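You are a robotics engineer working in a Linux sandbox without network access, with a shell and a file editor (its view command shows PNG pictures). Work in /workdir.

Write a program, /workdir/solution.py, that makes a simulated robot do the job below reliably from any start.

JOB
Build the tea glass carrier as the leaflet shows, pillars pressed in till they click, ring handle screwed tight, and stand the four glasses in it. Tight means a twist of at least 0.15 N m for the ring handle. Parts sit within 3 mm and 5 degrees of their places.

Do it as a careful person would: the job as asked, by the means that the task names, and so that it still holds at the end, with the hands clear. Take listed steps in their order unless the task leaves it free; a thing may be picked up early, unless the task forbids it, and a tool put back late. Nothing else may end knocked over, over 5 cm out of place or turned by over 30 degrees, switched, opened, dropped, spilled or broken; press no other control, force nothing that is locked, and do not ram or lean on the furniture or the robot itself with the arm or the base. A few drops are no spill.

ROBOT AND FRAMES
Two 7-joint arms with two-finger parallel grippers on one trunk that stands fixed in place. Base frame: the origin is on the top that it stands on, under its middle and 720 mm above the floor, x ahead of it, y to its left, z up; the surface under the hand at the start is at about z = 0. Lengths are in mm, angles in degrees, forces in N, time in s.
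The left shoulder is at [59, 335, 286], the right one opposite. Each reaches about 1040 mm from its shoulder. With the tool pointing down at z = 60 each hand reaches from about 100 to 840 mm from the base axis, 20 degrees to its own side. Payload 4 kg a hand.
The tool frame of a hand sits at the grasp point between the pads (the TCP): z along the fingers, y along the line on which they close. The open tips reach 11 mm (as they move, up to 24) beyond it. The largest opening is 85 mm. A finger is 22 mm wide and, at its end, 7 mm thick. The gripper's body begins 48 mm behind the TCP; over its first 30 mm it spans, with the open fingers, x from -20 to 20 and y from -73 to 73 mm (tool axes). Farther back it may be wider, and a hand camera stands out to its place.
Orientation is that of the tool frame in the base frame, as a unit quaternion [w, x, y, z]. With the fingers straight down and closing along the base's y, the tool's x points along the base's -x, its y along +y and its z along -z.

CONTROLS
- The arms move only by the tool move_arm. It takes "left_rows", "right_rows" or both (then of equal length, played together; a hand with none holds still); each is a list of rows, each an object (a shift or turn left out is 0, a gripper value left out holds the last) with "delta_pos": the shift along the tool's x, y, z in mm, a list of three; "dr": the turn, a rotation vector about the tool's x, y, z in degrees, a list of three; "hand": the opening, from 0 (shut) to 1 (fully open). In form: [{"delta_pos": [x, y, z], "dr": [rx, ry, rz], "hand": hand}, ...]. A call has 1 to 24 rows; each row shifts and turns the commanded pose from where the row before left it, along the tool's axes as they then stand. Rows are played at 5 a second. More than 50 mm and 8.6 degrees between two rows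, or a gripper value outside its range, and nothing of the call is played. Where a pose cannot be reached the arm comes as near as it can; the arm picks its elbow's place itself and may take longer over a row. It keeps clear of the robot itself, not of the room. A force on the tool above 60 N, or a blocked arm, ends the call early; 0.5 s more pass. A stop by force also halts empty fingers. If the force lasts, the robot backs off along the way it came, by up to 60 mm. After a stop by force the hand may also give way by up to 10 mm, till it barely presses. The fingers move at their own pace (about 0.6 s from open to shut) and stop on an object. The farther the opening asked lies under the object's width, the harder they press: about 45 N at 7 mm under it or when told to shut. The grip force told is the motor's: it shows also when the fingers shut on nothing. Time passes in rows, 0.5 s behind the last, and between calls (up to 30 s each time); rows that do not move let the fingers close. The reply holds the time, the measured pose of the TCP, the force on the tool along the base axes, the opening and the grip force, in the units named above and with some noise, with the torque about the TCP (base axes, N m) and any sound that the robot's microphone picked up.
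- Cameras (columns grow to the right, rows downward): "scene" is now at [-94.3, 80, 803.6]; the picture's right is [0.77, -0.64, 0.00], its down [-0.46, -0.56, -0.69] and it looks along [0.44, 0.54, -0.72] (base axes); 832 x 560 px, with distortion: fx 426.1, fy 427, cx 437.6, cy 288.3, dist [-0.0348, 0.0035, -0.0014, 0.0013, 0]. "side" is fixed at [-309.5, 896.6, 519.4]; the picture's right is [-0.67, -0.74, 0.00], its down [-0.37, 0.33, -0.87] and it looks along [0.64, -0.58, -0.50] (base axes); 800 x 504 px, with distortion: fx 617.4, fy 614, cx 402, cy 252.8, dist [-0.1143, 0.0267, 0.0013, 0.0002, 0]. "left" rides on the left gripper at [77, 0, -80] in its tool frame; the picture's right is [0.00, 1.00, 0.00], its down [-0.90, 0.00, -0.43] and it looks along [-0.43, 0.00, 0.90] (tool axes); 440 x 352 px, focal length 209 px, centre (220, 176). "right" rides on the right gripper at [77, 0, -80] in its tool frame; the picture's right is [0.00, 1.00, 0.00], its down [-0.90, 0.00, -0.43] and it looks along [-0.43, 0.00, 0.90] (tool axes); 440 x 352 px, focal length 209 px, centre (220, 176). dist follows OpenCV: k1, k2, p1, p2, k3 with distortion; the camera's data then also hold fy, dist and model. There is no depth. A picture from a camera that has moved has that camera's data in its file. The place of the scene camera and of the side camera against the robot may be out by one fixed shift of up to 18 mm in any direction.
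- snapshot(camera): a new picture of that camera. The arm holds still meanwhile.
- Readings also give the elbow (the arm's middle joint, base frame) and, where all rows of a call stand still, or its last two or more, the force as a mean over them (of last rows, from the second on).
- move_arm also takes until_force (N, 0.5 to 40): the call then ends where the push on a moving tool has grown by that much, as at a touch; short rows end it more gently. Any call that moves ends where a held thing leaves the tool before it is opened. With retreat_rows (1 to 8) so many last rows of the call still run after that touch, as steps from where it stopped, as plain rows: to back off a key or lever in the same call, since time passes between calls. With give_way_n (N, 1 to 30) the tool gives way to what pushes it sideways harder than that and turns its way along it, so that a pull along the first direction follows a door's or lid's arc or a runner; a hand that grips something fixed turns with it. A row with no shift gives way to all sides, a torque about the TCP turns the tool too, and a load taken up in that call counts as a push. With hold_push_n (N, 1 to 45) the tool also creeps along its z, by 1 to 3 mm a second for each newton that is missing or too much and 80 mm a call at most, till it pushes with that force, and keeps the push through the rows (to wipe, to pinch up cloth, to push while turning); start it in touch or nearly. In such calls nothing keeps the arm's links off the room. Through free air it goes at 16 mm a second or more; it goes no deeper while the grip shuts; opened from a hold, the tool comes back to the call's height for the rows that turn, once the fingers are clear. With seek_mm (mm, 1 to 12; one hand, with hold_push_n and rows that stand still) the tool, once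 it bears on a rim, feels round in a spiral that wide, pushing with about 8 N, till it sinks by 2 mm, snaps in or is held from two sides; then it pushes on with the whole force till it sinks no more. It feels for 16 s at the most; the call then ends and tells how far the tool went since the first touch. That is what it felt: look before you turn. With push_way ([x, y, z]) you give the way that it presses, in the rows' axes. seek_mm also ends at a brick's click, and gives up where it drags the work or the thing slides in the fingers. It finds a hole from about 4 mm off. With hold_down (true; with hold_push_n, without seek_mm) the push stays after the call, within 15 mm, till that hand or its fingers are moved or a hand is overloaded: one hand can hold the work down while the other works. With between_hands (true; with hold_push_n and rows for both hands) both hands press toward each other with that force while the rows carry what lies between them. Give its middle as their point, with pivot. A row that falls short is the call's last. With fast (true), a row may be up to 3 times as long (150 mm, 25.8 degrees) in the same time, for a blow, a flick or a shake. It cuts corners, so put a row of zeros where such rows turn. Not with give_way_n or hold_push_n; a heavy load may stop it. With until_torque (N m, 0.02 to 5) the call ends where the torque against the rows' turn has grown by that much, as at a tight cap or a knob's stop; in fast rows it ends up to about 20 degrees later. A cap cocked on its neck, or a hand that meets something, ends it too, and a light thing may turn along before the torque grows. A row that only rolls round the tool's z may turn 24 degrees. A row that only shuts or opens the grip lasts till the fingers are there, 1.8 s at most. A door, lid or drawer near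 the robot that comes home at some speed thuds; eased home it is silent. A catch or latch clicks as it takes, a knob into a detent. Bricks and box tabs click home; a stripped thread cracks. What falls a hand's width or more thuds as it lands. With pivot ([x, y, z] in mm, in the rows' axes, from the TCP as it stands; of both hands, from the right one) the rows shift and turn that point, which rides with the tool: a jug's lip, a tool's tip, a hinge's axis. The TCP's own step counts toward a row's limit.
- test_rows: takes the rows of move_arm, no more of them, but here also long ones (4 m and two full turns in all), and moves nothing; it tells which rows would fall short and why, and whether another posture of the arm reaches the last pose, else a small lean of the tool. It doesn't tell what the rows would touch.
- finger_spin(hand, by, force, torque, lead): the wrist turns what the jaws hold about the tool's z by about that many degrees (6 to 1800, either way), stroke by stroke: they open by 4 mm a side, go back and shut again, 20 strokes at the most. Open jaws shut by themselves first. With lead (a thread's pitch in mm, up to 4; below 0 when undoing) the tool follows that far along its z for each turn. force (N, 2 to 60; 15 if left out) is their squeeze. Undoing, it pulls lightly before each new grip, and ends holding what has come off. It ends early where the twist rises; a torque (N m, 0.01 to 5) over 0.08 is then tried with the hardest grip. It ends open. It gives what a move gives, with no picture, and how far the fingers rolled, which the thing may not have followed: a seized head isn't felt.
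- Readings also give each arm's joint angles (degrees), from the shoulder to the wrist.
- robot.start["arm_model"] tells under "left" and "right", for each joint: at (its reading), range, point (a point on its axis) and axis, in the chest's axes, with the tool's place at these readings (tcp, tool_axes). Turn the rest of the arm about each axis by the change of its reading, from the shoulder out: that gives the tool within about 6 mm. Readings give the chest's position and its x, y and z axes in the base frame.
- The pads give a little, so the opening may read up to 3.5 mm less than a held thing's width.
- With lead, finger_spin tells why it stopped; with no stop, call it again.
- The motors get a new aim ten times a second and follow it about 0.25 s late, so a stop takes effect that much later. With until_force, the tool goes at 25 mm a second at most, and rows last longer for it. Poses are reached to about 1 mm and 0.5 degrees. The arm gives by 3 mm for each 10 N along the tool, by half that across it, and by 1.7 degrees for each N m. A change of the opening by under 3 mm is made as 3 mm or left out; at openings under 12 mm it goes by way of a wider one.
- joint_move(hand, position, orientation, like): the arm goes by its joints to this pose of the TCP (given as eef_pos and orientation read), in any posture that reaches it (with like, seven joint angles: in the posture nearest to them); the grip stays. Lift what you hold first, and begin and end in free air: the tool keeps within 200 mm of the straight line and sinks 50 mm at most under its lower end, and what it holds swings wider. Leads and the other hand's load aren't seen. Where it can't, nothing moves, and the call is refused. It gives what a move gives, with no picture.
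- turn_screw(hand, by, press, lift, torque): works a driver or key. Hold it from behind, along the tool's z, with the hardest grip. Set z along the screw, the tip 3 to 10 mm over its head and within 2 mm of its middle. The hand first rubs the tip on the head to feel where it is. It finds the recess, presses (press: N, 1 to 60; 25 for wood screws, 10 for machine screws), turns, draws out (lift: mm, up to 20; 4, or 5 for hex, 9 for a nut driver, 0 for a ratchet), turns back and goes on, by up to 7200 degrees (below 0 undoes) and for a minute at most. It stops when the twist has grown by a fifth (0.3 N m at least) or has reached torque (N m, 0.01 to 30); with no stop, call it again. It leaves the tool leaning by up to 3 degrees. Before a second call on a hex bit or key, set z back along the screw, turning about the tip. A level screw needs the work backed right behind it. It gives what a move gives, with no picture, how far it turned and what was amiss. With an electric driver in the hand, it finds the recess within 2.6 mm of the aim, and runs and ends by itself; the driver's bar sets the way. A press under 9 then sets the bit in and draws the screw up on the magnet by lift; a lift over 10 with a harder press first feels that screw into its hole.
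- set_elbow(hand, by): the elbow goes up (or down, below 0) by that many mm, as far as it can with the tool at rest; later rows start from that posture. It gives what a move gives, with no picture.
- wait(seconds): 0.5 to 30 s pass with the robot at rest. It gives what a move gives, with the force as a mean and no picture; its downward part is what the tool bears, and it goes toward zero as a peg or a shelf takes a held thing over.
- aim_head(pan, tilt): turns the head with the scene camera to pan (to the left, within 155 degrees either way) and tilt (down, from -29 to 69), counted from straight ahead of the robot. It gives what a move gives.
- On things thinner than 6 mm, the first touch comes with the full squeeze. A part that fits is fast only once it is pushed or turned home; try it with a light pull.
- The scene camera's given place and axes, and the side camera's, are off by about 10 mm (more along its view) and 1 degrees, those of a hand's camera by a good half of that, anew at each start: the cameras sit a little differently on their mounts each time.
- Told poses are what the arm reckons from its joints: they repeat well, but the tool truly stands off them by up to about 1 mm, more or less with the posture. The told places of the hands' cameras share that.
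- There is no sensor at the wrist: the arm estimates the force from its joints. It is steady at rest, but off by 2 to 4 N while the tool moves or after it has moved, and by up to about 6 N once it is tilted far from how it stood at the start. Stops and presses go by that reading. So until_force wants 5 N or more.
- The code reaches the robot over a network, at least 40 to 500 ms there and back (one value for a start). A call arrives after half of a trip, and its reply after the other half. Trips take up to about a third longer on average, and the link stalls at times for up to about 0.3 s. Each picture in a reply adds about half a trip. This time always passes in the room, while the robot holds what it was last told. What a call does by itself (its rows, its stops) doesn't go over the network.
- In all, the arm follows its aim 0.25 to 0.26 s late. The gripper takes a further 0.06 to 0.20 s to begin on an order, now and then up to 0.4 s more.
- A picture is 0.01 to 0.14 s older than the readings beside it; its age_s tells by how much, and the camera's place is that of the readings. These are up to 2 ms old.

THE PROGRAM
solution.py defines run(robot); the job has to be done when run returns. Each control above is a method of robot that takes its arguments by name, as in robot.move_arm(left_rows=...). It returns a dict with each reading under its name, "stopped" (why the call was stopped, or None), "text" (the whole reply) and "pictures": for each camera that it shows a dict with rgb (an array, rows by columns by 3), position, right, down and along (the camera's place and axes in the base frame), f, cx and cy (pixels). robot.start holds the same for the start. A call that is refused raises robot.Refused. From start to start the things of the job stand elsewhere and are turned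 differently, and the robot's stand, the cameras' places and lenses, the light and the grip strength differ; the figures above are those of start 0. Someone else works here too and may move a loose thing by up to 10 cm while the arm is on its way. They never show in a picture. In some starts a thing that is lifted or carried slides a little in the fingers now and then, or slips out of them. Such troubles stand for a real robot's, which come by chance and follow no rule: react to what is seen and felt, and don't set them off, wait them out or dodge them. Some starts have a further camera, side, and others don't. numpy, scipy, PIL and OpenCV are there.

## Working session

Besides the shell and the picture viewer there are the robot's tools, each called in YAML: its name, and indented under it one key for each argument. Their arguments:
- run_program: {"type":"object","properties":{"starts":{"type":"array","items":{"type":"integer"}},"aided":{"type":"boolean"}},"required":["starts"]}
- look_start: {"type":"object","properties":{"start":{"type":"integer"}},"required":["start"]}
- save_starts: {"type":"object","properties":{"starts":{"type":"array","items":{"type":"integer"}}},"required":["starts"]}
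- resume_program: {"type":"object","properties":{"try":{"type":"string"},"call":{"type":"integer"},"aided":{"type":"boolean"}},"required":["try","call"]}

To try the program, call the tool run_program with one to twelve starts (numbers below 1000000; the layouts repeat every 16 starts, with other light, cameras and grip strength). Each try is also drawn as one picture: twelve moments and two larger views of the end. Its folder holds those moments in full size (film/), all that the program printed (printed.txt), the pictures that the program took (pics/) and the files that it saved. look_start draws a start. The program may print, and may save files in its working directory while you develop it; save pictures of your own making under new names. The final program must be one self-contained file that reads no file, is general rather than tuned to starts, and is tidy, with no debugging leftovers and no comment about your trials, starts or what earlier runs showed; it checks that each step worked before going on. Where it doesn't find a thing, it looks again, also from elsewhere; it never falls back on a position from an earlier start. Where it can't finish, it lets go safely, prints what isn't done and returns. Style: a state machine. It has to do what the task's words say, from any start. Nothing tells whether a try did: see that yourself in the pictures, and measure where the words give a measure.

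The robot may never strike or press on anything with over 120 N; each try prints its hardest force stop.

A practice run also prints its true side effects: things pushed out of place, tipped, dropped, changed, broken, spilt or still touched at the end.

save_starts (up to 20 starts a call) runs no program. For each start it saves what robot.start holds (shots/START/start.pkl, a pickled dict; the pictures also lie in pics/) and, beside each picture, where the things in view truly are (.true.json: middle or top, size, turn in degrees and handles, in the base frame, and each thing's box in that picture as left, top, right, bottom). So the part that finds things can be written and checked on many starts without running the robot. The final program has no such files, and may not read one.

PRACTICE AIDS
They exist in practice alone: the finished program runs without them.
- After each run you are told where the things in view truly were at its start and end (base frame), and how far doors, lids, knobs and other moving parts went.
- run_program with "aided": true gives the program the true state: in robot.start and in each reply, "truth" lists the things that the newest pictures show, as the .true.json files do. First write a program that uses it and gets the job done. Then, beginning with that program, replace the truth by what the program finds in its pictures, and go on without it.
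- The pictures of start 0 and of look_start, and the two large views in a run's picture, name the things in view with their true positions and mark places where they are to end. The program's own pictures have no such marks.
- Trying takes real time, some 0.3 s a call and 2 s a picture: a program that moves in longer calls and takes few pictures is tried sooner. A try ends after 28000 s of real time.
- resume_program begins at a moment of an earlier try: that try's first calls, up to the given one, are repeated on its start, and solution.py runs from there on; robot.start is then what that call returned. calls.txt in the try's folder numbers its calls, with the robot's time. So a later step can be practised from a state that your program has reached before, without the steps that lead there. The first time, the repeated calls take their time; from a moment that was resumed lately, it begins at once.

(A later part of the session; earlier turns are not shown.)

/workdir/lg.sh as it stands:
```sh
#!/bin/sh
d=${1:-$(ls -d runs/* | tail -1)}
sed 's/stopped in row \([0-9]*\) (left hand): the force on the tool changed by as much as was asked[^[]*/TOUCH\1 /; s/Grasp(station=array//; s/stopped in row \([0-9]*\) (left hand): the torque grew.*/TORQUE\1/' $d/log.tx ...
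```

run_program:
  starts: [48,49,50,51,52,53,54,55,56,58,59,63]
  aided: true

```text
start 48: the program ran to its end; ended at 952 s after 626 calls; force stops 0; side effects: none; picture: runs/017_start48/film.png
truly, at the start (base frame, mm): teal hole plate middle [249.0, 425.0, 22.0], turned -90.0 degrees; red sleeve middle [504.0, 252.0, 34.0], turned 98.0 degrees; tea glass middle [107.0, 595.0, 23.0], turned 92.0 degrees; tea glass middle [309.0, 605.0, 52.0], turned 90.0 degrees; tea glass middle [384.0, 580.0, 52.0], turned -90.0 degrees; tea glass middle [551.0, 562.0, 44.0], turned -165.0 degrees; brass pillar middle [217.0, 307.0, 41.0], turned -90.0 degrees; brass pillar middle [217.0, 252.0, 41.0], turned -90.0 degrees; brass pillar middle [272.0, 307.0, 41.0], turned -90.0 degrees; brass pillar middle [272.0, 252.0, 41.0], turned -90.0 degrees; ring handle middle [397.0, 287.0, 18.0], turned -47.0 degrees; milk jug middle [480.0, 0.0, 50.0], turned 60.0 degrees; teaspoon middle [380.0, 90.0, 7.0], turned 93.0 degrees; teaspoon middle [420.0, 90.0, 7.0], turned 86.0 degrees; sugar bowl lid middle [550.0, 125.0, 76.0], turned -90.0 degrees; saucer middle [275.0, 95.0, 9.0], turned -90.0 degrees
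truly, at the end (base frame, mm): teal hole plate middle [429.0, 425.0, 74.0], turned -89.0 degrees; red sleeve middle [429.0, 425.0, 102.0], turned 124.0 degrees; tea glass middle [390.0, 385.0, 72.0], turned 126.0 degrees; tea glass middle [470.0, 386.0, 72.0], turned 46.0 degrees; tea glass middle [389.0, 464.0, 72.0], turned -104.0 degrees; tea glass middle [467.0, 466.0, 72.0], turned -138.0 degrees; brass pillar middle [429.0, 489.0, 49.0], turned -72.0 degrees; brass pillar middle [366.0, 424.0, 49.0], turned 75.0 degrees; brass pillar middle [430.0, 361.0, 49.0], turned -88.0 degrees; brass pillar middle [494.0, 426.0, 49.0], turned -59.0 degrees; ring handle middle [430.0, 425.0, 157.0], turned -96.0 degrees; carrier base middle [430.0, 425.0, 73.0], turned -89.0 degrees; pale parts board middle [343.0, 425.0, 11.0], turned -90.0 degrees; glass carrier leaflet middle [665.0, 425.0, 133.0], turned -90.0 degrees; sugar bowl lid middle [550.0, 125.0, 76.0], turned -90.0 degrees; mug middle [383.0, 775.0, 124.0], turned -128.0 degrees

start 49: the program ran to its end; ended at 939 s after 723 calls; force stops 0; side effects: none; picture: runs/017_start49/film.png
truly, at the start (base frame, mm): teal hole plate middle [249.0, 225.0, 22.0], turned -90.0 degrees; red sleeve middle [538.0, 137.0, 25.0], turned -114.0 degrees; tea glass middle [185.0, 398.0, 52.0], turned -70.0 degrees; tea glass middle [299.0, 380.0, 52.0], turned -90.0 degrees; tea glass middle [384.0, 380.0, 52.0], turned -90.0 degrees; tea glass middle [469.0, 380.0, 52.0], turned -90.0 degrees; brass pillar middle [217.0, 107.0, 41.0], turned -90.0 degrees; brass pillar middle [217.0, 52.0, 41.0], turned -90.0 degrees; brass pillar middle [272.0, 107.0, 41.0], turned -90.0 degrees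; brass pillar middle [272.0, 52.0, 41.0], turned -90.0 degrees; ring handle middle [514.0, 49.0, 13.0], turned -149.0 degrees; mug middle [383.0, 575.0, 124.0], turned -128.0 degrees; tea cup middle [473.0, 581.0, 116.0], turned -97.0 degrees; mug middle [314.0, 582.0, 124.0], turned -114.0 degrees; tea cup middle [547.0, 573.0, 116.0], turned -92.0 degrees; serving tray middle [450.0, 650.0, 100.0], turned -90.0 degrees
truly, at the end (base frame, mm): teal hole plate middle [433.0, 223.0, 74.0], turned -90.0 degrees; red sleeve middle [433.0, 223.0, 102.0], turned -115.0 degrees; tea glass middle [187.0, 398.0, 52.0], turned -70.0 degrees; tea glass middle [470.0, 183.0, 72.0], turned -121.0 degrees; tea glass middle [392.0, 183.0, 72.0], turned 179.0 degrees; tea glass middle [393.0, 264.0, 72.0], turned -60.0 degrees; brass pillar middle [368.0, 224.0, 49.0], turned -91.0 degrees; brass pillar middle [496.0, 223.0, 49.0], turned -46.0 degrees; brass pillar middle [432.0, 160.0, 49.0], turned -75.0 degrees; brass pillar middle [432.0, 288.0, 49.0], turned -46.0 degrees; ring handle middle [432.0, 224.0, 157.0], turned -113.0 degrees; carrier base middle [432.0, 224.0, 73.0], turned -90.0 degrees; glass carrier leaflet middle [665.0, 225.0, 133.0], turned -90.0 degrees; pale parts board middle [344.0, 224.0, 11.0], turned -90.0 degrees; tea bag middle [382.0, -325.0, 4.0], turned 24.0 degrees; saucer middle [275.0, -270.0, 9.0], turned -90.0 degrees

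start 50: the program ran to its end; ended at 814 s after 607 calls; force stops 0; side effects: none; picture: runs/017_start50/film.png
truly, at the start (base frame, mm): teal hole plate middle [249.0, 225.0, 22.0], turned -90.0 degrees; red sleeve middle [493.0, 107.0, 34.0], turned 129.0 degrees; tea glass middle [203.0, 349.0, 52.0], turned -14.0 degrees; tea glass middle [299.0, 380.0, 52.0], turned -90.0 degrees; tea glass middle [384.0, 380.0, 52.0], turned -90.0 degrees; tea glass middle [460.0, 354.0, 52.0], turned -84.0 degrees; brass pillar middle [217.0, 107.0, 41.0], turned -90.0 degrees; brass pillar middle [217.0, 52.0, 41.0], turned -90.0 degrees; brass pillar middle [272.0, 107.0, 41.0], turned -90.0 degrees; brass pillar middle [272.0, 52.0, 41.0], turned -90.0 degrees; ring handle middle [384.0, 33.0, 18.0], turned -167.0 degrees; mug middle [383.0, 575.0, 124.0], turned -128.0 degrees; mug middle [314.0, 582.0, 124.0], turned -114.0 degrees; tea cup middle [473.0, 581.0, 116.0], turned -97.0 degrees; tea cup middle [547.0, 573.0, 116.0], turned -92.0 degrees; serving tray middle [450.0, 650.0, 100.0], turned -90.0 degrees
truly, at the end (base frame, mm): teal hole plate middle [434.0, 223.0, 74.0], turned -87.0 degrees; red sleeve middle [433.0, 222.0, 102.0], turned 148.0 degrees; tea glass middle [476.0, 184.0, 72.0], turned -42.0 degrees; tea glass middle [470.0, 264.0, 72.0], turned -87.0 degrees; tea glass middle [392.0, 261.0, 72.0], turned -72.0 degrees; tea glass middle [398.0, 181.0, 72.0], turned -111.0 degrees; brass pillar middle [369.0, 219.0, 49.0], turned -87.0 degrees; brass pillar middle [497.0, 227.0, 49.0], turned -42.0 degrees; brass pillar middle [436.0, 159.0, 49.0], turned -72.0 degrees; brass pillar middle [429.0, 287.0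, 49.0], turned -42.0 degrees; ring handle middle [433.0, 223.0, 157.0], turned -129.0 degrees; carrier base middle [433.0, 223.0, 73.0], turned -87.0 degrees; glass carrier leaflet middle [665.0, 225.0, 133.0], turned -90.0 degrees; pale parts board middle [344.0, 224.0, 11.0], turned -90.0 degrees; tea bag middle [382.0, -325.0, 4.0], turned 24.0 degrees; saucer middle [275.0, -270.0, 9.0], turned -90.0 degrees

start 51: the program ran to its end; ended at 1071 s after 724 calls; force stops 0; side effects: none; picture: runs/017_start51/film.png
truly, at the start (base frame, mm): teal hole plate middle [249.0, 175.0, 22.0], turned -90.0 degrees; red sleeve middle [537.0, 20.0, 11.0], turned -89.0 degrees; tea glass middle [206.0, 338.0, 52.0], turned -95.0 degrees; tea glass middle [299.0, 330.0, 52.0], turned -90.0 degrees; tea glass middle [429.0, 292.0, 52.0], turned -175.0 degrees; tea glass middle [546.0, 319.0, 43.0], turned 79.0 degrees; brass pillar middle [217.0, 57.0, 41.0], turned -90.0 degrees; brass pillar middle [217.0, 2.0, 41.0], turned -90.0 degrees; brass pillar middle [272.0, 57.0, 41.0], turned -90.0 degrees; brass pillar middle [272.0, 2.0, 41.0], turned -90.0 degrees; ring handle middle [411.0, 0.0, 18.0], turned 146.0 degrees; mug middle [383.0, 525.0, 124.0], turned -128.0 degrees; tea cup middle [473.0, 531.0, 116.0], turned -97.0 degrees; mug middle [314.0, 532.0, 124.0], turned -114.0 degrees; tea cup middle [547.0, 523.0, 116.0], turned -92.0 degrees; serving tray middle [450.0, 600.0, 100.0], turned -90.0 degrees
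truly, at the end (base frame, mm): teal hole plate middle [434.0, 173.0, 74.0], turned -90.0 degrees; red sleeve middle [435.0, 173.0, 102.0], turned 27.0 degrees; tea glass middle [474.0, 135.0, 72.0], turned -124.0 degrees; tea glass middle [395.0, 212.0, 72.0], turned -30.0 degrees; tea glass middle [473.0, 214.0, 72.0], turned 171.0 degrees; tea glass middle [395.0, 132.0, 72.0], turned -41.0 degrees; brass pillar middle [434.0, 109.0, 49.0], turned -75.0 degrees; brass pillar middle [433.0, 237.0, 49.0], turned -165.0 degrees; brass pillar middle [370.0, 173.0, 49.0], turned -90.0 degrees; brass pillar middle [498.0, 174.0, 49.0], turned -60.0 degrees; ring handle middle [434.0, 173.0, 157.0], turned -145.0 degrees; carrier base middle [434.0, 173.0, 73.0], turned -90.0 degrees; pale parts board middle [344.0, 174.0, 11.0], turned -90.0 degrees; milk jug middle [480.0, -250.0, 50.0], turned 60.0 degrees; glass carrier leaflet middle [662.0, 173.0, 133.0], turned -90.0 degrees; saucer middle [275.0, -320.0, 9.0], turned -90.0 degrees

start 52: the program ran to its end; ended at 824 s after 618 calls; force stops 0; side effects: none; picture: runs/017_start52/film.png
truly, at the start (base frame, mm): teal hole plate middle [249.0, 225.0, 22.0], turned -90.0 degrees; red sleeve middle [373.0, 64.0, 34.0], turned -109.0 degrees; tea glass middle [193.0, 396.0, 52.0], turned 175.0 degrees; tea glass middle [299.0, 380.0, 52.0], turned -90.0 degrees; tea glass middle [401.0, 363.0, 52.0], turned 48.0 degrees; tea glass middle [549.0, 370.0, 43.0], turned -139.0 degrees; brass pillar middle [217.0, 107.0, 41.0], turned -90.0 degrees; brass pillar middle [217.0, 52.0, 41.0], turned -90.0 degrees; brass pillar middle [272.0, 107.0, 41.0], turned -90.0 degrees; brass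 pillar middle [272.0, 52.0, 41.0], turned -90.0 degrees; ring handle middle [490.0, 56.0, 18.0], turned -35.0 degrees; mug middle [383.0, 575.0, 124.0], turned -128.0 degrees; tea cup middle [473.0, 581.0, 116.0], turned -97.0 degrees; mug middle [314.0, 582.0, 124.0], turned -114.0 degrees; tea cup middle [547.0, 573.0, 116.0], turned -92.0 degrees; serving tray middle [450.0, 650.0, 100.0], turned -90.0 degrees
truly, at the end (base frame, mm): teal hole plate middle [430.0, 225.0, 74.0], turned -89.0 degrees; red sleeve middle [429.0, 225.0, 102.0], turned -78.0 degrees; tea glass middle [470.0, 185.0, 72.0], turned 115.0 degrees; tea glass middle [389.0, 265.0, 72.0], turned -60.0 degrees; tea glass middle [470.0, 265.0, 72.0], turned -27.0 degrees; tea glass middle [390.0, 184.0, 72.0], turned 78.0 degrees; brass pillar middle [494.0, 226.0, 49.0], turned -13.0 degrees; brass pillar middle [429.0, 289.0, 49.0], turned -26.0 degrees; brass pillar middle [431.0, 161.0, 49.0], turned -75.0 degrees; brass pillar middle [366.0, 224.0, 49.0], turned -59.0 degrees; ring handle middle [430.0, 225.0, 157.0], turned 50.0 degrees; carrier base middle [430.0, 225.0, 73.0], turned -89.0 degrees; pale parts board middle [343.0, 225.0, 11.0], turned -90.0 degrees; tea bag middle [382.0, -325.0, 4.0], turned 24.0 degrees; glass carrier leaflet middle [665.0, 225.0, 133.0], turned -90.0 degrees; saucer middle [275.0, -270.0, 9.0], turned -90.0 degrees

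start 53: the program ran to its end; ended at 913 s after 639 calls; force stops 0; side effects: none; picture: runs/017_start53/film.png
truly, at the start (base frame, mm): teal hole plate middle [249.0, 225.0, 22.0], turned -90.0 degrees; red sleeve middle [487.0, 12.0, 34.0], turned 78.0 degrees; tea glass middle [198.0, 396.0, 52.0], turned 85.0 degrees; tea glass middle [306.0, 350.0, 52.0], turned -122.0 degrees; tea glass middle [384.0, 380.0, 52.0], turned -90.0 degrees; tea glass middle [494.0, 387.0, 52.0], turned 28.0 degrees; brass pillar middle [217.0, 107.0, 41.0], turned -90.0 degrees; brass pillar middle [217.0, 52.0, 41.0], turned -90.0 degrees; brass pillar middle [272.0, 107.0, 41.0], turned -90.0 degrees; brass pillar middle [272.0, 52.0, 41.0], turned -90.0 degrees; ring handle middle [366.0, 70.0, 18.0], turned -46.0 degrees; mug middle [383.0, 575.0, 124.0], turned -128.0 degrees; tea cup middle [472.0, 581.0, 116.0], turned -97.0 degrees; tea cup middle [547.0, 574.0, 116.0], turned -92.0 degrees; mug middle [314.0, 582.0, 124.0], turned -114.0 degrees; serving tray middle [450.0, 650.0, 100.0], turned -90.0 degrees
truly, at the end (base frame, mm): teal hole plate middle [427.0, 224.0, 74.0], turned -90.0 degrees; red sleeve middle [428.0, 225.0, 102.0], turned 94.0 degrees; tea glass middle [467.0, 265.0, 72.0], turned 100.0 degrees; tea glass middle [387.0, 183.0, 72.0], turned -151.0 degrees; tea glass middle [386.0, 264.0, 72.0], turned -60.0 degrees; tea glass middle [468.0, 184.0, 72.0], turned 73.0 degrees; brass pillar middle [364.0, 224.0, 49.0], turned -90.0 degrees; brass pillar middle [492.0, 224.0, 49.0], turned -32.0 degrees; brass pillar middle [428.0, 160.0, 49.0], turned -75.0 degrees; brass pillar middle [428.0, 288.0, 49.0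], turned -58.0 degrees; ring handle middle [428.0, 224.0, 157.0], turned -110.0 degrees; carrier base middle [428.0, 224.0, 73.0], turned -90.0 degrees; pale parts board middle [342.0, 225.0, 11.0], turned -90.0 degrees; glass carrier leaflet middle [665.0, 225.0, 133.0], turned -90.0 degrees; tea bag middle [382.0, -325.0, 4.0], turned 24.0 degrees; saucer middle [275.0, -270.0, 9.0], turned -90.0 degrees

start 54: the program ran to its end; ended at 780 s after 622 calls; force stops 0; side effects: none; picture: runs/017_start54/film.png
truly, at the start (base frame, mm): teal hole plate middle [249.0, 275.0, 22.0], turned -90.0 degrees; red sleeve middle [534.0, 137.0, 25.0], turned -40.0 degrees; tea glass middle [206.0, 453.0, 52.0], turned 76.0 degrees; tea glass middle [299.0, 430.0, 52.0], turned -90.0 degrees; tea glass middle [384.0, 430.0, 52.0], turned -90.0 degrees; tea glass middle [458.0, 424.0, 52.0], turned -108.0 degrees; brass pillar middle [217.0, 157.0, 41.0], turned -90.0 degrees; brass pillar middle [217.0, 102.0, 41.0], turned -90.0 degrees; brass pillar middle [272.0, 157.0, 41.0], turned -90.0 degrees; brass pillar middle [272.0, 102.0, 41.0], turned -90.0 degrees; ring handle middle [395.0, 81.0, 18.0], turned -28.0 degrees; tea cup middle [473.0, 631.0, 116.0], turned -97.0 degrees; mug middle [383.0, 625.0, 124.0], turned -128.0 degrees; tea cup middle [547.0, 623.0, 116.0], turned -92.0 degrees; serving tray middle [450.0, 700.0, 100.0], turned -90.0 degrees; mug middle [314.0, 632.0, 124.0], turned -114.0 degrees
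truly, at the end (base frame, mm): teal hole plate middle [432.0, 274.0, 74.0], turned -90.0 degrees; red sleeve middle [432.0, 273.0, 102.0], turned -26.0 degrees; tea glass middle [392.0, 235.0, 72.0], turned -120.0 degrees; tea glass middle [392.0, 315.0, 72.0], turned -105.0 degrees; tea glass middle [472.0, 233.0, 72.0], turned -120.0 degrees; tea glass middle [473.0, 315.0, 72.0], turned -48.0 degrees; brass pillar middle [496.0, 274.0, 49.0], turned -45.0 degrees; brass pillar middle [432.0, 338.0, 49.0], turned -60.0 degrees; brass pillar middle [432.0, 210.0, 49.0], turned -75.0 degrees; brass pillar middle [368.0, 274.0, 49.0], turned -60.0 degrees; ring handle middle [432.0, 274.0, 157.0], turned -105.0 degrees; carrier base middle [432.0, 274.0, 73.0], turned -90.0 degrees; glass carrier leaflet middle [665.0, 275.0, 133.0], turned -90.0 degrees; pale parts board middle [343.0, 274.0, 11.0], turned -90.0 degrees; tea bag middle [382.0, -275.0, 4.0], turned 24.0 degrees; saucer middle [275.0, -220.0, 9.0], turned -90.0 degrees

start 55: the program ran to its end; ended at 891 s after 638 calls; force stops 0; side effects: none; picture: runs/017_start55/film.png
truly, at the start (base frame, mm): teal hole plate middle [249.0, 225.0, 22.0], turned -90.0 degrees; red sleeve middle [506.0, 19.0, 34.0], turned -61.0 degrees; tea glass middle [190.0, 387.0, 52.0], turned 59.0 degrees; tea glass middle [273.0, 371.0, 52.0], turned 107.0 degrees; tea glass middle [384.0, 380.0, 52.0], turned -90.0 degrees; tea glass middle [469.0, 380.0, 52.0], turned -90.0 degrees; brass pillar middle [217.0, 107.0, 41.0], turned -90.0 degrees; brass pillar middle [217.0, 52.0, 41.0], turned -90.0 degrees; brass pillar middle [272.0, 107.0, 41.0], turned -90.0 degrees; brass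 pillar middle [272.0, 52.0, 41.0], turned -90.0 degrees; ring handle middle [393.0, 16.0, 16.0], turned 25.0 degrees; tea cup middle [473.0, 581.0, 116.0], turned -97.0 degrees; tea cup middle [547.0, 573.0, 116.0], turned -92.0 degrees; mug middle [383.0, 575.0, 124.0], turned -128.0 degrees; serving tray middle [450.0, 650.0, 100.0], turned -90.0 degrees; peanut packet middle [550.0, 710.0, 128.0], turned -91.0 degrees
truly, at the end (base frame, mm): teal hole plate middle [434.0, 224.0, 74.0], turned -89.0 degrees; red sleeve middle [434.0, 223.0, 102.0], turned -44.0 degrees; tea glass middle [392.0, 264.0, 72.0], turned 165.0 degrees; tea glass middle [473.0, 184.0, 72.0], turned 77.0 degrees; tea glass middle [395.0, 182.0, 72.0], turned -179.0 degrees; tea glass middle [473.0, 263.0, 72.0], turned -104.0 degrees; brass pillar middle [433.0, 288.0, 49.0], turned -15.0 degrees; brass pillar middle [497.0, 224.0, 49.0], turned -14.0 degrees; brass pillar middle [433.0, 160.0, 49.0], turned -75.0 degrees; brass pillar middle [369.0, 223.0, 49.0], turned -75.0 degrees; ring handle middle [433.0, 224.0, 157.0], turned -104.0 degrees; carrier base middle [433.0, 224.0, 73.0], turned -90.0 degrees; pale parts board middle [344.0, 224.0, 11.0], turned -90.0 degrees; glass carrier leaflet middle [655.0, 216.0, 133.0], turned -90.0 degrees; tea bag middle [382.0, -325.0, 4.0], turned 24.0 degrees; saucer middle [275.0, -270.0, 9.0], turned -90.0 degrees

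start 56: the program ran to its end; ended at 1470 s after 898 calls; force stops 0; side effects: none; picture: runs/017_start56/film.png
truly, at the start (base frame, mm): teal hole plate middle [249.0, 225.0, 22.0], turned -90.0 degrees; red sleeve middle [472.0, 67.0, 34.0], turned -93.0 degrees; tea glass middle [210.0, 406.0, 52.0], turned -8.0 degrees; tea glass middle [291.0, 364.0, 52.0], turned -104.0 degrees; tea glass middle [382.0, 395.0, 52.0], turned -141.0 degrees; tea glass middle [499.0, 361.0, 52.0], turned -157.0 degrees; brass pillar middle [217.0, 107.0, 41.0], turned -90.0 degrees; brass pillar middle [217.0, 52.0, 41.0], turned -90.0 degrees; brass pillar middle [272.0, 107.0, 41.0], turned -90.0 degrees; brass pillar middle [272.0, 52.0, 41.0], turned -90.0 degrees; ring handle middle [421.0, 104.0, 18.0], turned 96.0 degrees; tea cup middle [473.0, 581.0, 116.0], turned -97.0 degrees; mug middle [383.0, 575.0, 124.0], turned -128.0 degrees; tea cup middle [547.0, 573.0, 116.0], turned -92.0 degrees; mug middle [314.0, 582.0, 124.0], turned -114.0 degrees; sugar bowl lid middle [550.0, -75.0, 76.0], turned -90.0 degrees
truly, at the end (base frame, mm): teal hole plate middle [429.0, 225.0, 74.0], turned -90.0 degrees; red sleeve middle [430.0, 225.0, 102.0], turned -83.0 degrees; tea glass middle [210.0, 406.0, 52.0], turned -8.0 degrees; tea glass middle [291.0, 364.0, 52.0], turned -104.0 degrees; tea glass middle [382.0, 395.0, 52.0], turned -141.0 degrees; tea glass middle [499.0, 361.0, 52.0], turned -157.0 degrees; brass pillar middle [429.0, 289.0, 49.0], turned -75.0 degrees; brass pillar middle [493.0, 225.0, 49.0], turned -45.0 degrees; brass pillar middle [429.0, 161.0, 49.0], turned -75.0 degrees; brass pillar middle [365.0, 225.0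, 49.0], turned -58.0 degrees; ring handle middle [421.0, 103.0, 18.0], turned 96.0 degrees; carrier base middle [429.0, 225.0, 73.0], turned -90.0 degrees; pale parts board middle [342.0, 225.0, 11.0], turned -90.0 degrees; glass carrier leaflet middle [665.0, 225.0, 133.0], turned -90.0 degrees; tea bag middle [382.0, -325.0, 4.0], turned 24.0 degrees; saucer middle [275.0, -270.0, 9.0], turned -90.0 degrees

start 58: the program ran to its end; ended at 801 s after 636 calls; force stops 8, the hardest at 60 N; side effects: none; picture: runs/017_start58/film.png
truly, at the start (base frame, mm): teal hole plate middle [249.0, 225.0, 22.0], turned -90.0 degrees; red sleeve middle [500.0, 86.0, 34.0], turned -162.0 degrees; tea glass middle [125.0, 426.0, 23.0], turned 79.0 degrees; tea glass middle [299.0, 380.0, 52.0], turned -90.0 degrees; tea glass middle [403.0, 367.0, 52.0], turned -70.0 degrees; tea glass middle [480.0, 350.0, 52.0], turned 83.0 degrees; brass pillar middle [217.0, 107.0, 41.0], turned -90.0 degrees; brass pillar middle [217.0, 52.0, 41.0], turned -90.0 degrees; brass pillar middle [272.0, 107.0, 41.0], turned -90.0 degrees; brass pillar middle [272.0, 52.0, 41.0], turned -90.0 degrees; ring handle middle [401.0, 61.0, 18.0], turned 77.0 degrees; mug middle [383.0, 575.0, 124.0], turned -128.0 degrees; mug middle [314.0, 582.0, 124.0], turned -114.0 degrees; tea cup middle [473.0, 581.0, 116.0], turned -97.0 degrees; tea cup middle [547.0, 573.0, 116.0], turned -92.0 degrees; serving tray middle [450.0, 650.0, 100.0], turned -90.0 degrees
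truly, at the end (base frame, mm): teal hole plate middle [428.0, 225.0, 74.0], turned -90.0 degrees; red sleeve middle [428.0, 225.0, 102.0], turned -146.0 degrees; tea glass middle [121.0, 422.0, 23.0], turned 75.0 degrees; tea glass middle [389.0, 185.0, 72.0], turned -135.0 degrees; tea glass middle [389.0, 265.0, 72.0], turned -85.0 degrees; tea glass middle [467.0, 267.0, 72.0], turned 6.0 degrees; brass pillar middle [365.0, 224.0, 49.0], turned -90.0 degrees; brass pillar middle [429.0, 289.0, 49.0], turned 165.0 degrees; brass pillar middle [430.0, 161.0, 49.0], turned -75.0 degrees; brass pillar middle [493.0, 225.0, 49.0], turned -45.0 degrees; ring handle middle [429.0, 225.0, 157.0], turned -131.0 degrees; mug middle [315.0, 587.0, 124.0], turned -116.0 degrees; mug middle [383.0, 577.0, 124.0], turned -130.0 degrees; tea bag middle [382.0, -325.0, 4.0], turned 24.0 degrees; saucer middle [275.0, -270.0, 9.0], turned -90.0 degrees; milk jug middle [480.0, -200.0, 50.0], turned 60.0 degrees

start 59: the program ran to its end; ended at 3198 s after 2293 calls; force stops 0; side effects: none; picture: runs/017_start59/film.png
truly, at the start (base frame, mm): teal hole plate middle [199.0, 175.0, 22.0], turned -90.0 degrees; red sleeve middle [371.0, 57.0, 34.0], turned -5.0 degrees; tea glass middle [164.0, 330.0, 52.0], turned -90.0 degrees; tea glass middle [249.0, 330.0, 52.0], turned -90.0 degrees; tea glass middle [341.0, 356.0, 52.0], turned 85.0 degrees; tea glass middle [500.0, 345.0, 43.0], turned -17.0 degrees; brass pillar middle [167.0, 57.0, 41.0], turned -90.0 degrees; brass pillar middle [167.0, 2.0, 41.0], turned -90.0 degrees; brass pillar middle [222.0, 57.0, 41.0], turned -90.0 degrees; brass pillar middle [222.0, 2.0, 41.0], turned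 -90.0 degrees; ring handle middle [454.0, -10.0, 18.0], turned 34.0 degrees; mug middle [333.0, 525.0, 124.0], turned -128.0 degrees; mug middle [264.0, 532.0, 124.0], turned -114.0 degrees; tea cup middle [423.0, 531.0, 116.0], turned -97.0 degrees; tea cup middle [497.0, 523.0, 116.0], turned -92.0 degrees; serving tray middle [400.0, 600.0, 100.0], turned -90.0 degrees
truly, at the end (base frame, mm): teal hole plate middle [382.0, 172.0, 74.0], turned 180.0 degrees; red sleeve middle [382.0, 172.0, 102.0], turned 10.0 degrees; tea glass middle [166.0, 329.0, 52.0], turned -90.0 degrees; tea glass middle [342.0, 132.0, 72.0], turned 144.0 degrees; tea glass middle [421.0, 211.0, 72.0], turned 40.0 degrees; tea glass middle [421.0, 131.0, 72.0], turned -134.0 degrees; brass pillar middle [446.0, 172.0, 49.0], turned -15.0 degrees; brass pillar middle [382.0, 237.0, 49.0], turned -15.0 degrees; brass pillar middle [381.0, 109.0, 49.0], turned -60.0 degrees; brass pillar middle [318.0, 173.0, 49.0], turned -100.0 degrees; ring handle middle [382.0, 173.0, 157.0], turned -122.0 degrees; mug middle [264.0, 532.0, 124.0], turned -114.0 degrees; mug middle [333.0, 525.0, 124.0], turned -128.0 degrees; milk jug middle [430.0, -250.0, 50.0], turned 60.0 degrees; tea cup middle [423.0, 531.0, 116.0], turned -97.0 degrees; tea bag middle [332.0, -375.0, 4.0], turned 24.0 degrees

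start 63: the program ran to its end; ended at 1305 s after 950 calls; force stops 0; side effects: none; picture: runs/017_start63/film.png
truly, at the start (base frame, mm): teal hole plate middle [249.0, 225.0, 22.0], turned -90.0 degrees; red sleeve middle [499.0, 113.0, 34.0], turned 28.0 degrees; tea glass middle [130.0, 406.0, 23.0], turned 108.0 degrees; tea glass middle [299.0, 380.0, 52.0], turned -90.0 degrees; tea glass middle [420.0, 386.0, 52.0], turned -36.0 degrees; tea glass middle [506.0, 340.0, 52.0], turned 0.0 degrees; brass pillar middle [217.0, 107.0, 41.0], turned -90.0 degrees; brass pillar middle [217.0, 52.0, 41.0], turned -90.0 degrees; brass pillar middle [272.0, 107.0, 41.0], turned -90.0 degrees; brass pillar middle [272.0, 52.0, 41.0], turned -90.0 degrees; ring handle middle [484.0, 20.0, 13.0], turned -171.0 degrees; milk jug middle [480.0, -200.0, 50.0], turned 60.0 degrees; mug middle [383.0, 575.0, 124.0], turned -128.0 degrees; teapot lid middle [651.0, -213.0, 110.0], turned 70.0 degrees; tea bag middle [460.0, -325.0, 4.0], turned -70.0 degrees; mug middle [314.0, 582.0, 124.0], turned -114.0 degrees
truly, at the end (base frame, mm): teal hole plate middle [432.0, 222.0, 74.0], turned -87.0 degrees; red sleeve middle [432.0, 222.0, 102.0], turned 49.0 degrees; tea glass middle [391.0, 259.0, 72.0], turned -70.0 degrees; tea glass middle [470.0, 263.0, 72.0], turned -117.0 degrees; tea glass middle [474.0, 183.0, 72.0], turned -105.0 degrees; tea glass middle [394.0, 178.0, 72.0], turned -50.0 degrees; brass pillar middle [368.0, 220.0, 49.0], turned -87.0 degrees; brass pillar middle [496.0, 226.0, 49.0], turned -74.0 degrees; brass pillar middle [435.0, 159.0, 49.0], turned -73.0 degrees; brass pillar middle [429.0, 287.0, 49.0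], turned -70.0 degrees; ring handle middle [432.0, 223.0, 157.0], turned -120.0 degrees; carrier base middle [432.0, 223.0, 73.0], turned -87.0 degrees; pale parts board middle [344.0, 224.0, 11.0], turned -90.0 degrees; tea bag middle [382.0, -325.0, 4.0], turned 24.0 degrees; saucer middle [275.0, -270.0, 9.0], turned -90.0 degrees; sugar bowl lid middle [550.0, -75.0, 76.0], turned -90.0 degrees
```

```bash
cd /workdir; grep -a -E "Setback|HEARD|UNWIND|Not done|is built" runs/017*/log.txt | sed 's/runs.017_start//; s/.log.txt//' | cut -c1-170 | uniq -c
```

```text
      1 48:The carrier is built and the four glasses stand in it.
      1 49:Setback: the move was stopped (stopped in row 4 (left hand): the held thing left the tool; the commanded pose is now the measured one).
      1 49:Setback: the fingers did not close on the glass.
      1 49:The carrier is built and the four glasses stand in it.
      1 50:The carrier is built and the four glasses stand in it.
      1 51:The carrier is built and the four glasses stand in it.
      1 52:The carrier is built and the four glasses stand in it.
      1 53:The carrier is built and the four glasses stand in it.
      1 54:The carrier is built and the four glasses stand in it.
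      1 55:The carrier is built and the four glasses stand in it.
     10 56:Setback: the hand finds no way to the ring handle.
      1 56:Not done: 1 x ring handle, 4 x glass.
      1 58:Setback: the glass met something on its way down.
      4 58:Setback: the move was stopped (stopped in row 3 (left hand): the force on the tool passed its limit at 60 N (the readings are from after the stop); the commanded pose 
      1 58:Setback: the glass met something on its way down.
      1 58:Setback: the move was stopped (stopped in row 2 (left hand): the force on the tool passed its limit at 60 N (the readings are from after the stop); the commanded pose 
      2 58:Setback: the move was stopped (stopped in row 3 (left hand): the force on the tool passed its limit at 60 N (the readings are from after the stop); the commanded pose 
      1 58:Setback: the move was stopped (stopped in row 4 (left hand): the force on the tool passed its limit at 60 N (the readings are from after the stop); the commanded pose 
      1 58:Not done: 1 x glass.
      5 59:Setback: the carrier is not where it was.
      1 59:Setback: the fingers did not close on the ring handle.
      1 59:Setback: the fingers met something on their way to the glass.
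      2 59:Setback: the hand finds no way to the glass.
      1 59:Setback: the move was stopped (stopped in row 1 (left hand): the arm was blocked (arm near the robot's body); the commanded pose is now the measured one).
      1 59:Setback: the glass does not show in its place.
     18 59:Setback: the hand finds no way to the glass.
      1 59:Setback: the glass does not show in its place.
      1 59:Setback: the hand finds no way to the glass.
      1 59:Not done: 1 x glass.
      1 63:HEARD 180.4 : thud
      1 63:Setback: the move was stopped (stopped in row 5 (left hand): the held thing left the tool; the commanded pose is now the measured one).
      1 63:Setback: the move was stopped (stopped in row 4 (left hand): the held thing left the tool; the commanded pose is now the measured one).
      1 63:Setback: the glass is not where it was.
      1 63:The carrier is built and the four glasses stand in it.
```

```bash
cd /workdir && ./lg.sh runs/017_start49 | tail -75
```

```text
== fetch 757.6
refit glass [384.31 379.68  51.5 ] d [ 0.96 -1.11 -0.  ] tilt 0.0 sup 0.95 n 57 score 0.69
      v97 true-est [ 1.7 -0.7  0.5] tilt 0/0.0
MOUNT cost 1.1111140850085168
plan MOUNT ([ 0.,  0., 32.]), width=54, depth=12, yaw=135, lean=-10)
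refit glass [384.2  379.71  51.5 ] d [-0.11  0.03 -0.  ] tilt 0.0 sup 0.88 n 121 score 0.64
      v98 true-est [ 1.8 -0.7  0.5] tilt 0/0.0
gripped 51.7 18.2 [ 0.6 -0.1 -0.3] [-0.77 -0.05  0.32]
== mount 774.7
goal (array([391.04, 184.66,  71.64]), -91)
held glass [ 6.25  0.   40.43] [ 0.08 -0.06  0.03  0.    0.   -0.  ] 0.84 [-0.23 -0.18  1.26 -0.    0.45  0.  ] 0.82 n 51 51.7
      v99 true-est [-0.3 -1.4  0.1] tilt 0/0.2 moved 0.1
base [432.38 224.34  77.15] -0.73 sup 0.98 n 55
held glass [ 6.33 -0.06 40.46] [ 0.09  0.01  0.03 -0.01  0.    0.  ] 0.80 [ 0.05 -0.    0.46 -0.04  0.2   0.01] 0.82 n 51 51.7
      v100 true-est [-0.1 -1.2  0.7] tilt 0/0.2 moved 0.1
base [432.46 224.37  77.15] -0.75 sup 0.96 n 109
lower [-0.26 -0.35 -0.27] [0.4 0.5 2.5] None []
== check 794.1
base [432.   223.86  77.15] -0.80 sup 0.95 n 75
seated? glass 1 [-0.03  0.31 -1.48] tilt 0.1 score 0.58
== fetch 797.0
refit glass [469.59 380.26  51.51] d [ 0.39  0.15 -0.  ] tilt 0.0 sup 0.91 n 57 score 0.68
      v102 true-est [ 1.4 -1.3  0.5] tilt 0/0.0
MOUNT cost 1.05578274711754
plan MOUNT ([ 0.,  0., 32.]), width=54, depth=12, yaw=90, lean=10)
refit glass [469.83 380.14  51.51] d [ 0.24 -0.12  0.  ] tilt 0.0 sup 0.96 n 112 score 0.68
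      v103 true-est [ 1.2 -1.1  0.5] tilt 0/0.0
gripped 46.0 0.1 [ 0.3 -1.4 -1.6] [-0.04  0.84  0.62]
Setback: the fingers did not close on the glass.
== recover 815.1
== survey 820.4
board [342.58 225.49   9.  ] -0.4395763374003874 1.0
base [430.7  224.02  77.15] -0.79 sup 1.00 n 92
base [431.62 224.51  77.16] -0.71 sup 0.75 n 328
seated? ring handle 4 [-0.3  -0.15  0.61] tilt 0.3 score 0.61
seated? glass 4 [-0.16  0.55  0.65] tilt 0.6 score 0.49
seated? glass 4 [0.09 0.76 0.26] tilt 1.6 score 0.54
seated? glass 5 [-0.58 -0.32 -0.79] tilt 0.9 score 0.27
== check 839.0
base [431.76 224.76  77.16] -0.47 sup 0.88 n 48
seated? glass 1 [ 0.03 -0.15 -0.52] tilt 0.3 score 0.34
== survey 842.1
seated? glass 5 [ 0.41 -0.25 -1.38] tilt 2.8 score 0.22
   glass [377.82 362.58  51.5 ] 0 0.67
== fetch 876.0
refit glass [377.85 362.51  51.5 ] d [ 0.03 -0.07 -0.  ] tilt 0.0 sup 1.00 n 37 score 0.76
      v120 true-est [ 1.2 -1.5  0.5] tilt 0/0.0
MOUNT cost 1.0062132650415425
plan MOUNT ([ 0.,  0., 32.]), width=54, depth=12, yaw=270, lean=-10)
refit glass [377.5  361.07  51.5 ] d [-0.35 -1.45 -0.  ] tilt 0.0 sup 0.84 n 101 score 0.59
      v121 true-est [ 1.5 -0.1  0.5] tilt 0/0.0
gripped 53.6 21.7 [ 0.3 -0.2 -1.5] [-0.5  -0.18  0.33]
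== mount 895.1
goal (array([392.09, 265.09,  71.66]), 30)
held glass [ 5.77  0.   40.51] [-0.42  0.02 -0.05 -0.    0.15  0.  ] 0.83 [-3.1   0.2   3.25 -0.    1.49  0.  ] 0.91 n 54 53.6
      v122 true-est [1.4 0.5 0.7] tilt 1/0.3 moved 0.5
base [431.19 222.34  77.16] -0.68 sup 0.97 n 38
held glass [ 5.35  0.02 40.46] [-0.35  0.03 -0.04 -0.04  0.11  0.01] 0.83 [-2.77  0.18  2.87 -0.01  1.24  0.  ] 0.79 n 53 53.6
      v123 true-est [1.  0.4 0.9] tilt 1/0.2 moved 0.1
base [431.26 222.18  77.16] -0.79 sup 0.99 n 79
lower [-0.14  0.86 -0.45] [-1.4  0.2  2.5] None []
== check 913.7
base [431.45 223.44  77.16] -0.67 sup 1.00 n 29
seated? glass 1 [ 0.1   0.08 -0.93] tilt 0.5 score 0.58
== inspect 916.4
board [342.96 225.69   9.  ] -0.4213975607885403 1.0
base [431.24 224.31  77.16] -0.73 sup 1.00 n 28
base [431.55 224.42  77.16] -0.71 sup 0.81 n 94
seated? ring handle 4 [-0.32 -0.15  0.42] tilt 0.1 score 0.62
seated? glass 4 [-0.57  0.62  0.1 ] tilt 1.4 score 0.48
seated? glass 4 [-0.08  0.82  0.27] tilt 1.5 score 0.52
seated? glass 4 [-0.28 -0.36 -0.99] tilt 1.0 score 0.25
seated? glass 4 [-0.03 -0.9   0.67] tilt 1.3 score 0.52
== finish 936.5
The carrier is built and the four glasses stand in it.
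```

View /workdir/runs/017_start49/film.png

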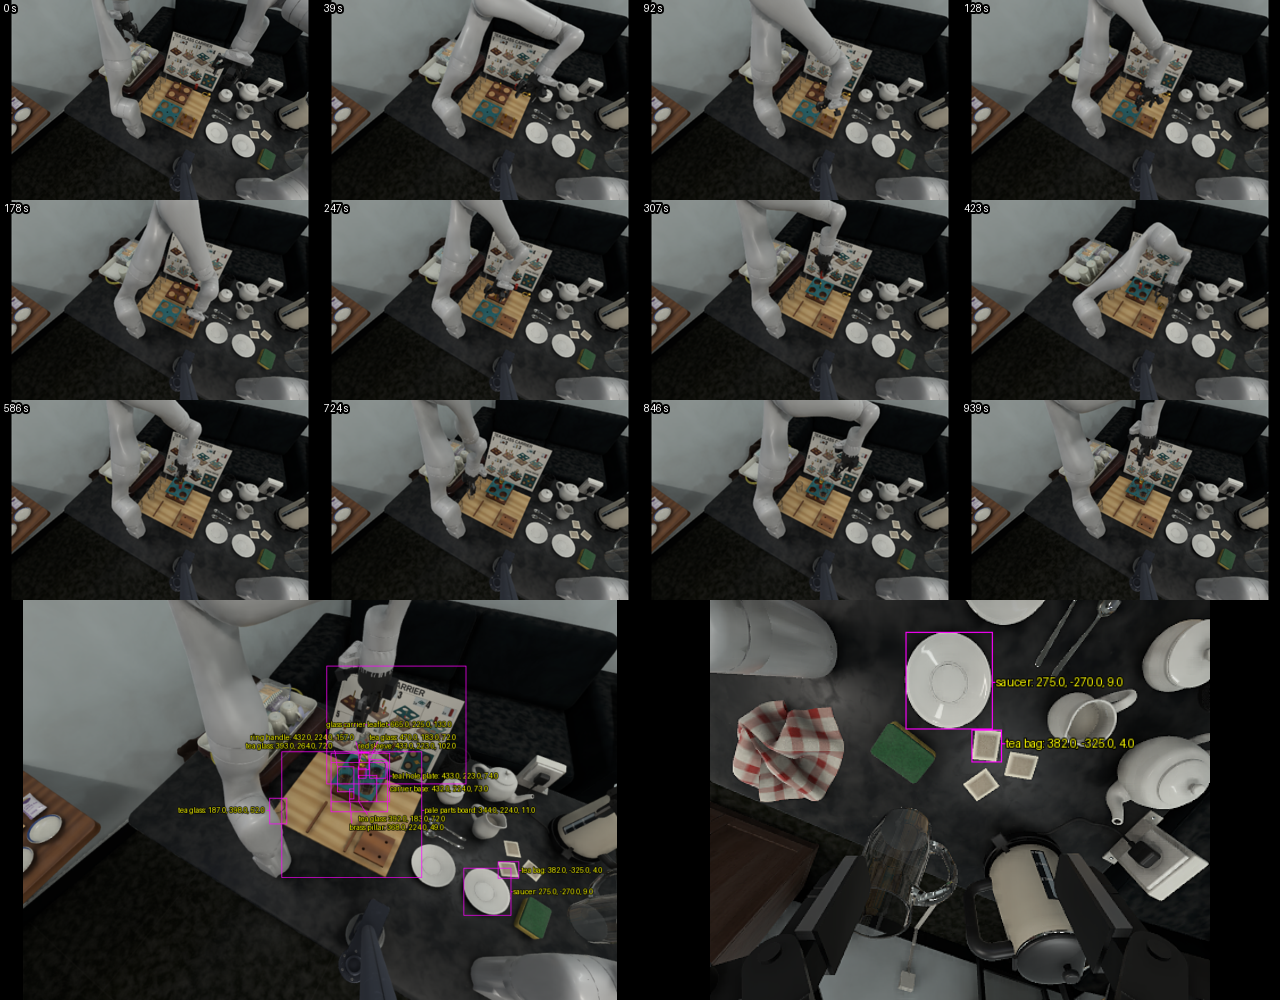

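```bash
cd /workdir && ./lg.sh runs/017_start49 | grep -a -B14 -A40 "held thing left" | cut -c1-150
```

```text
gripped 43.3 32.5 [ 0.3  0.6 -1.3] [0.04 0.11 0.21]
== put_down 427.9
goal (array([380.92,  71.05,  38.98]), 40)
held ring handle [ 1.21 -0.   21.22] [ 0.44 -0.17  0.18 -0.02  0.1   0.01] 0.78 [ 0.79 -0.29  0.24 -0.09  0.47  0.04] 0.95 n 59 43.3
      v62 true-est [-0.4 -0.5  0.1] tilt 0/0.2 moved 0.6
lower [0.44 0.34 3.47] [ 1.5 -0.1  4. ] TOUCH6 []
== fetch 442.8
refit ring handle [380.83  71.24  38.98] d [-0.1   0.19  0.  ] tilt 0.0 sup 0.97 n 35 score 0.74
      v63 true-est [ 0.2 -1.2  0. ] tilt 0/0.0
MOUNT cost 0.9543530312085988
plan MOUNT ([ -0.,  -0., -22.]), width=26, depth=5.5, yaw=90, lean=0)
refit ring handle [380.77  70.93  38.97] d [-0.06 -0.31 -0.  ] tilt 0.0 sup 0.97 n 80 score 0.76
      v64 true-est [ 0.2 -0.9  0. ] tilt 0/0.0
gripped 25.5 35.8 [ 3.  -0.6  0.2] [ 0.03 -0.13  0.13]
Setback: the move was stopped (stopped in row 4 (left hand): the held thing left the tool; the commanded pose is now the measured one).
== recover 461.1
== survey 466.8
board [340.92 226.49   9.  ] -0.47292172743674815 0.9583333333333334
base [428.4  225.01  77.08] -0.67 sup 0.99 n 160
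base [428.93 225.48  77.11] -0.61 sup 0.78 n 632
seated? plate 4 [ 0.19 -0.14  2.23] tilt 0.3 score 0.78
seated? sleeve 4 [-0.1  -0.32  2.06] tilt 0.1 score 0.66
seated? ring handle 5 [ 0.6  -0.07  2.1 ] tilt 0.6 score 0.00
   ring handle [381.52  70.96  39.  ] 0 0.6
   glass [298.42 381.08  51.51] 0 0.68
   glass [383.35 380.79  51.5 ] 0 0.68
   glass [469.21 380.11  51.51] 0 0.58
   glass [183.37 400.39  51.51] 0 0.44
== fetch 519.4
refit ring handle [381.23  70.25  39.  ] d [-0.29 -0.7  -0.  ] tilt 0.0 sup 0.86 n 59 score 0.51
      v80 true-est [ 0.8 -1.3 -0. ] tilt 0/0.0
MOUNT cost 0.8795948036893425
plan MOUNT ([ -0.,  -0., -22.]), width=26, depth=5.5, yaw=90, lean=0)
refit ring handle [381.59  70.08  39.  ] d [ 0.36 -0.17 -0.  ] tilt 0.0 sup 0.93 n 103 score 0.73
      v81 true-est [ 0.4 -1.1 -0. ] tilt 0/0.0
gripped 25.5 36.1 [-0.8  0.5 -1.2] [-0.29  0.22  0.1 ]
== mount 542.2
goal (array([428.94, 225.47, 157.11]), -166)
held ring handle [ 0.36 -0.   -2.9 ] [ 0.13  0.    0.05  0.03  0.04 -0.01] 0.91 [ 0.53 -0.02  0.28  0.09 -0.87 -0.02] 0.94 n 33 25.5
      v82 true-est [ 0.4  0.2 -0.3] tilt 0/0.2 moved 0.2
base [428.79 224.75  77.11] -0.51 sup 0.95 n 132
held ring handle [ 0.5   0.   -2.85] [ 0.12 -0.09  0.05 -0.01  0.04 -0.02] 0.88 [ 0.94 -0.16  0.44  0.05 -1.76 -0.03] 0.94 n 32 25.5
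      v83 true-est [ 0.5 -0.3 -0.2] tilt 0/0.2 moved 0.1
base [428.73 224.71  77.12] -0.55 sup 0.89 n 252
lower [-0.75  0.54  4.83] [ 1.4 -0.1  0.6] TOUCH4 []
== start_thread 558.4
twist [428.4 225.6 158.1] [-2.   3.   4.4] [-0.16  0.32  0.06] 25.5 89 
== tighten 566.7
elbow 114 669.0 [0.16 0.6  0.08] [ 49.6  23.7  46.1 110.7 -20.9  54.5 -67.6]
base [428.67 224.33  77.13] -0.76 sup 0.89 n 137
twist [429.  225.1 174. ] [-5.3  4.1 23.6] [0.07 0.44 0.1 ] 6.8 90 
== tighten 588.2
elbow 177 668.0 [0.72 0.28 0.07] [ 51.2  24.   48.2 111.1 -22.1  54.2 -65.7]
base [429.09 224.    77.13] -0.78 sup 0.85 n 137
twist [429.4 224.7 172.9] [-6.   3.1 21.5] [0.31 0.31 0.07] 6.8 90 
```

```bash
cd /workdir && ./lg.sh runs/017_start58 | grep -a -B28 -A25 -m1 "glass met something" | cut -c1-150
```

```text
held glass [ 6.73  0.   40.04] [-0.   -0.1   0.01  0.04  0.03 -0.01] 0.63 [-1.09 -0.32  1.95  0.07  0.52 -0.01] 0.65 n 52 52.8
      v78 true-est [-0.3  1.7  0.4] tilt 2/0.2 moved 0.1
base [428.52 224.16  77.13] 0.20 sup 1.00 n 59
held glass [ 6.72 -0.1  40.05] [-0.02 -0.1  -0.    0.05  0.05 -0.01] 0.69 [-2.43 -0.21  1.72  0.04 -0.88 -0.01] 0.74 n 53 52.8
      v79 true-est [-1.   2.   0.4] tilt 2/0.2 moved 0.0
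base [428.68 224.19  77.12] 0.23 sup 1.00 n 116
lower [-0.12  0.4  -0.04] [ 0.6 -2.5  4. ] TOUCH14 []
== check 655.9
base [428.96 224.66  77.12] 0.10 sup 0.98 n 60
seated? glass 1 [-0.74  0.34 -0.68] tilt 0.3 score 0.65
== fetch 658.5
elbow 139 630.0 [ 0.56 -0.15  0.18] [  22.5   34.4   71.3  136.   -19.4   53.4 -175. ]
refit glass [124.87 425.84  23.15] d [0.91 0.05 0.02] tilt 83.9 sup 0.85 n 252 score 0.56
      v83 true-est [ 0.1  0.2 -0.1] tilt 85/83.9
STAND cost 3.3887635380839423
STAND cost 3.4948611015899083
STAND cost 5.727462622012306
STAND cost 100.0
LAY cost 12.628656998760945
plan LAY ([0., 0., 0.]), width=48, depth=14, yaw=0, lean=-40)
refit glass [124.67 425.87  22.86] d [-0.2   0.03 -0.29] tilt 84.2 sup 0.81 n 331 score 0.47
      v84 true-est [0.3 0.1 0.1] tilt 85/84.2
gripped 48.8 43.6 [-0.5  0.2  3.2] [ 0.65 -0.32  0.62]
== put_down 698.8
goal (array([235.14, 389.31,  32.64]), -90)
held glass [-0.16  0.    8.8 ] [-0.19  0.07  0.05  0.02  0.3   0.02] 0.60 [-1.78  0.01  2.03  0.03  0.05  0.04] 0.66 n 53 48.8
      v85 true-est [-0.6  0.3  0.2] tilt 86/85.5 moved 0.4
lower [-0.   -0.71 19.26] [ 2.6 -4.1  2.1] TOUCH2 []
Setback: the glass met something on its way down.
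== recover 707.9
held glass [-0.35  0.07  8.85] [-0.14  0.05  0.03  0.01  0.19  0.01] 0.52 [-3.58  0.11  4.51 -0.01 -1.34 -0.02] 0.59 n 56 48.8
      v86 true-est [-0.4  1.   0.7] tilt 85/84.8 moved 0.1
== put_down 710.9
goal (array([235.14, 389.31,  32.64]), -90)
held glass [-0.3   0.05  8.83] [-0.16  0.06  0.05  0.03  0.27  0.04] 0.65 [-1.68  0.01  2.22  0.06 -0.1   0.09] 0.64 n 53 48.8
      v87 true-est [-0.2  0.3  0.4] tilt 85/84.8 moved 0.1
Setback: the move was stopped (stopped in row 3 (left hand): the force on the tool passed its limit at 60 N (the readings are from after the stop); th
== recover 716.4
held glass [-0.33  0.06  8.85] [-0.02  0.06  0.05 -0.    0.18 -0.  ] 0.59 [-2.49  0.03  3.29  0.02 -0.85  0.03] 0.52 n 54 48.8
      v88 true-est [-0.2  0.7  0.2] tilt 87/86.1 moved 0.2
== put_down 719.3
goal (array([235.14, 389.31,  32.64]), -90)
held glass [-0.18  0.06  8.85] [-0.13  0.08  0.03  0.04  0.2   0.06] 0.62 [-1.62  0.03  2.27  0.06 -0.27  0.09] 0.59 n 54 48.8
      v89 true-est [-0.6  0.8  0.2] tilt 86/85.0 moved 0.2
Setback: the move was stopped (stopped in row 3 (left hand): the force on the tool passed its limit at 60 N (the readings are from after the stop); th
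== recover 724.8
held glass [-0.29  0.08  8.83] [-0.06  0.04  0.05  0.01  0.23  0.01] 0.62 [-2.54  0.03  3.17  0.06 -0.62  0.09] 0.57 n 54 48.8
      v90 true-est [-0.6  0.7  0.2] tilt 87/86.5 moved 0.1
== put_down 727.8
goal (array([235.14, 389.31,  32.64]), -90)
held glass [-0.23  0.04  8.85] [-0.14  0.07  0.04  0.03  0.21  0.04] 0.66 [-1.75 -0.01  2.42  0.09 -0.54  0.13] 0.63 n 54 48.8
      v91 true-est [-0.9  0.2 -0.1] tilt 85/84.9 moved 0.1
Setback: the move was stopped (stopped in row 3 (left hand): the force on the tool passed its limit at 60 N (the readings are from after the stop); th
== recover 733.2
```

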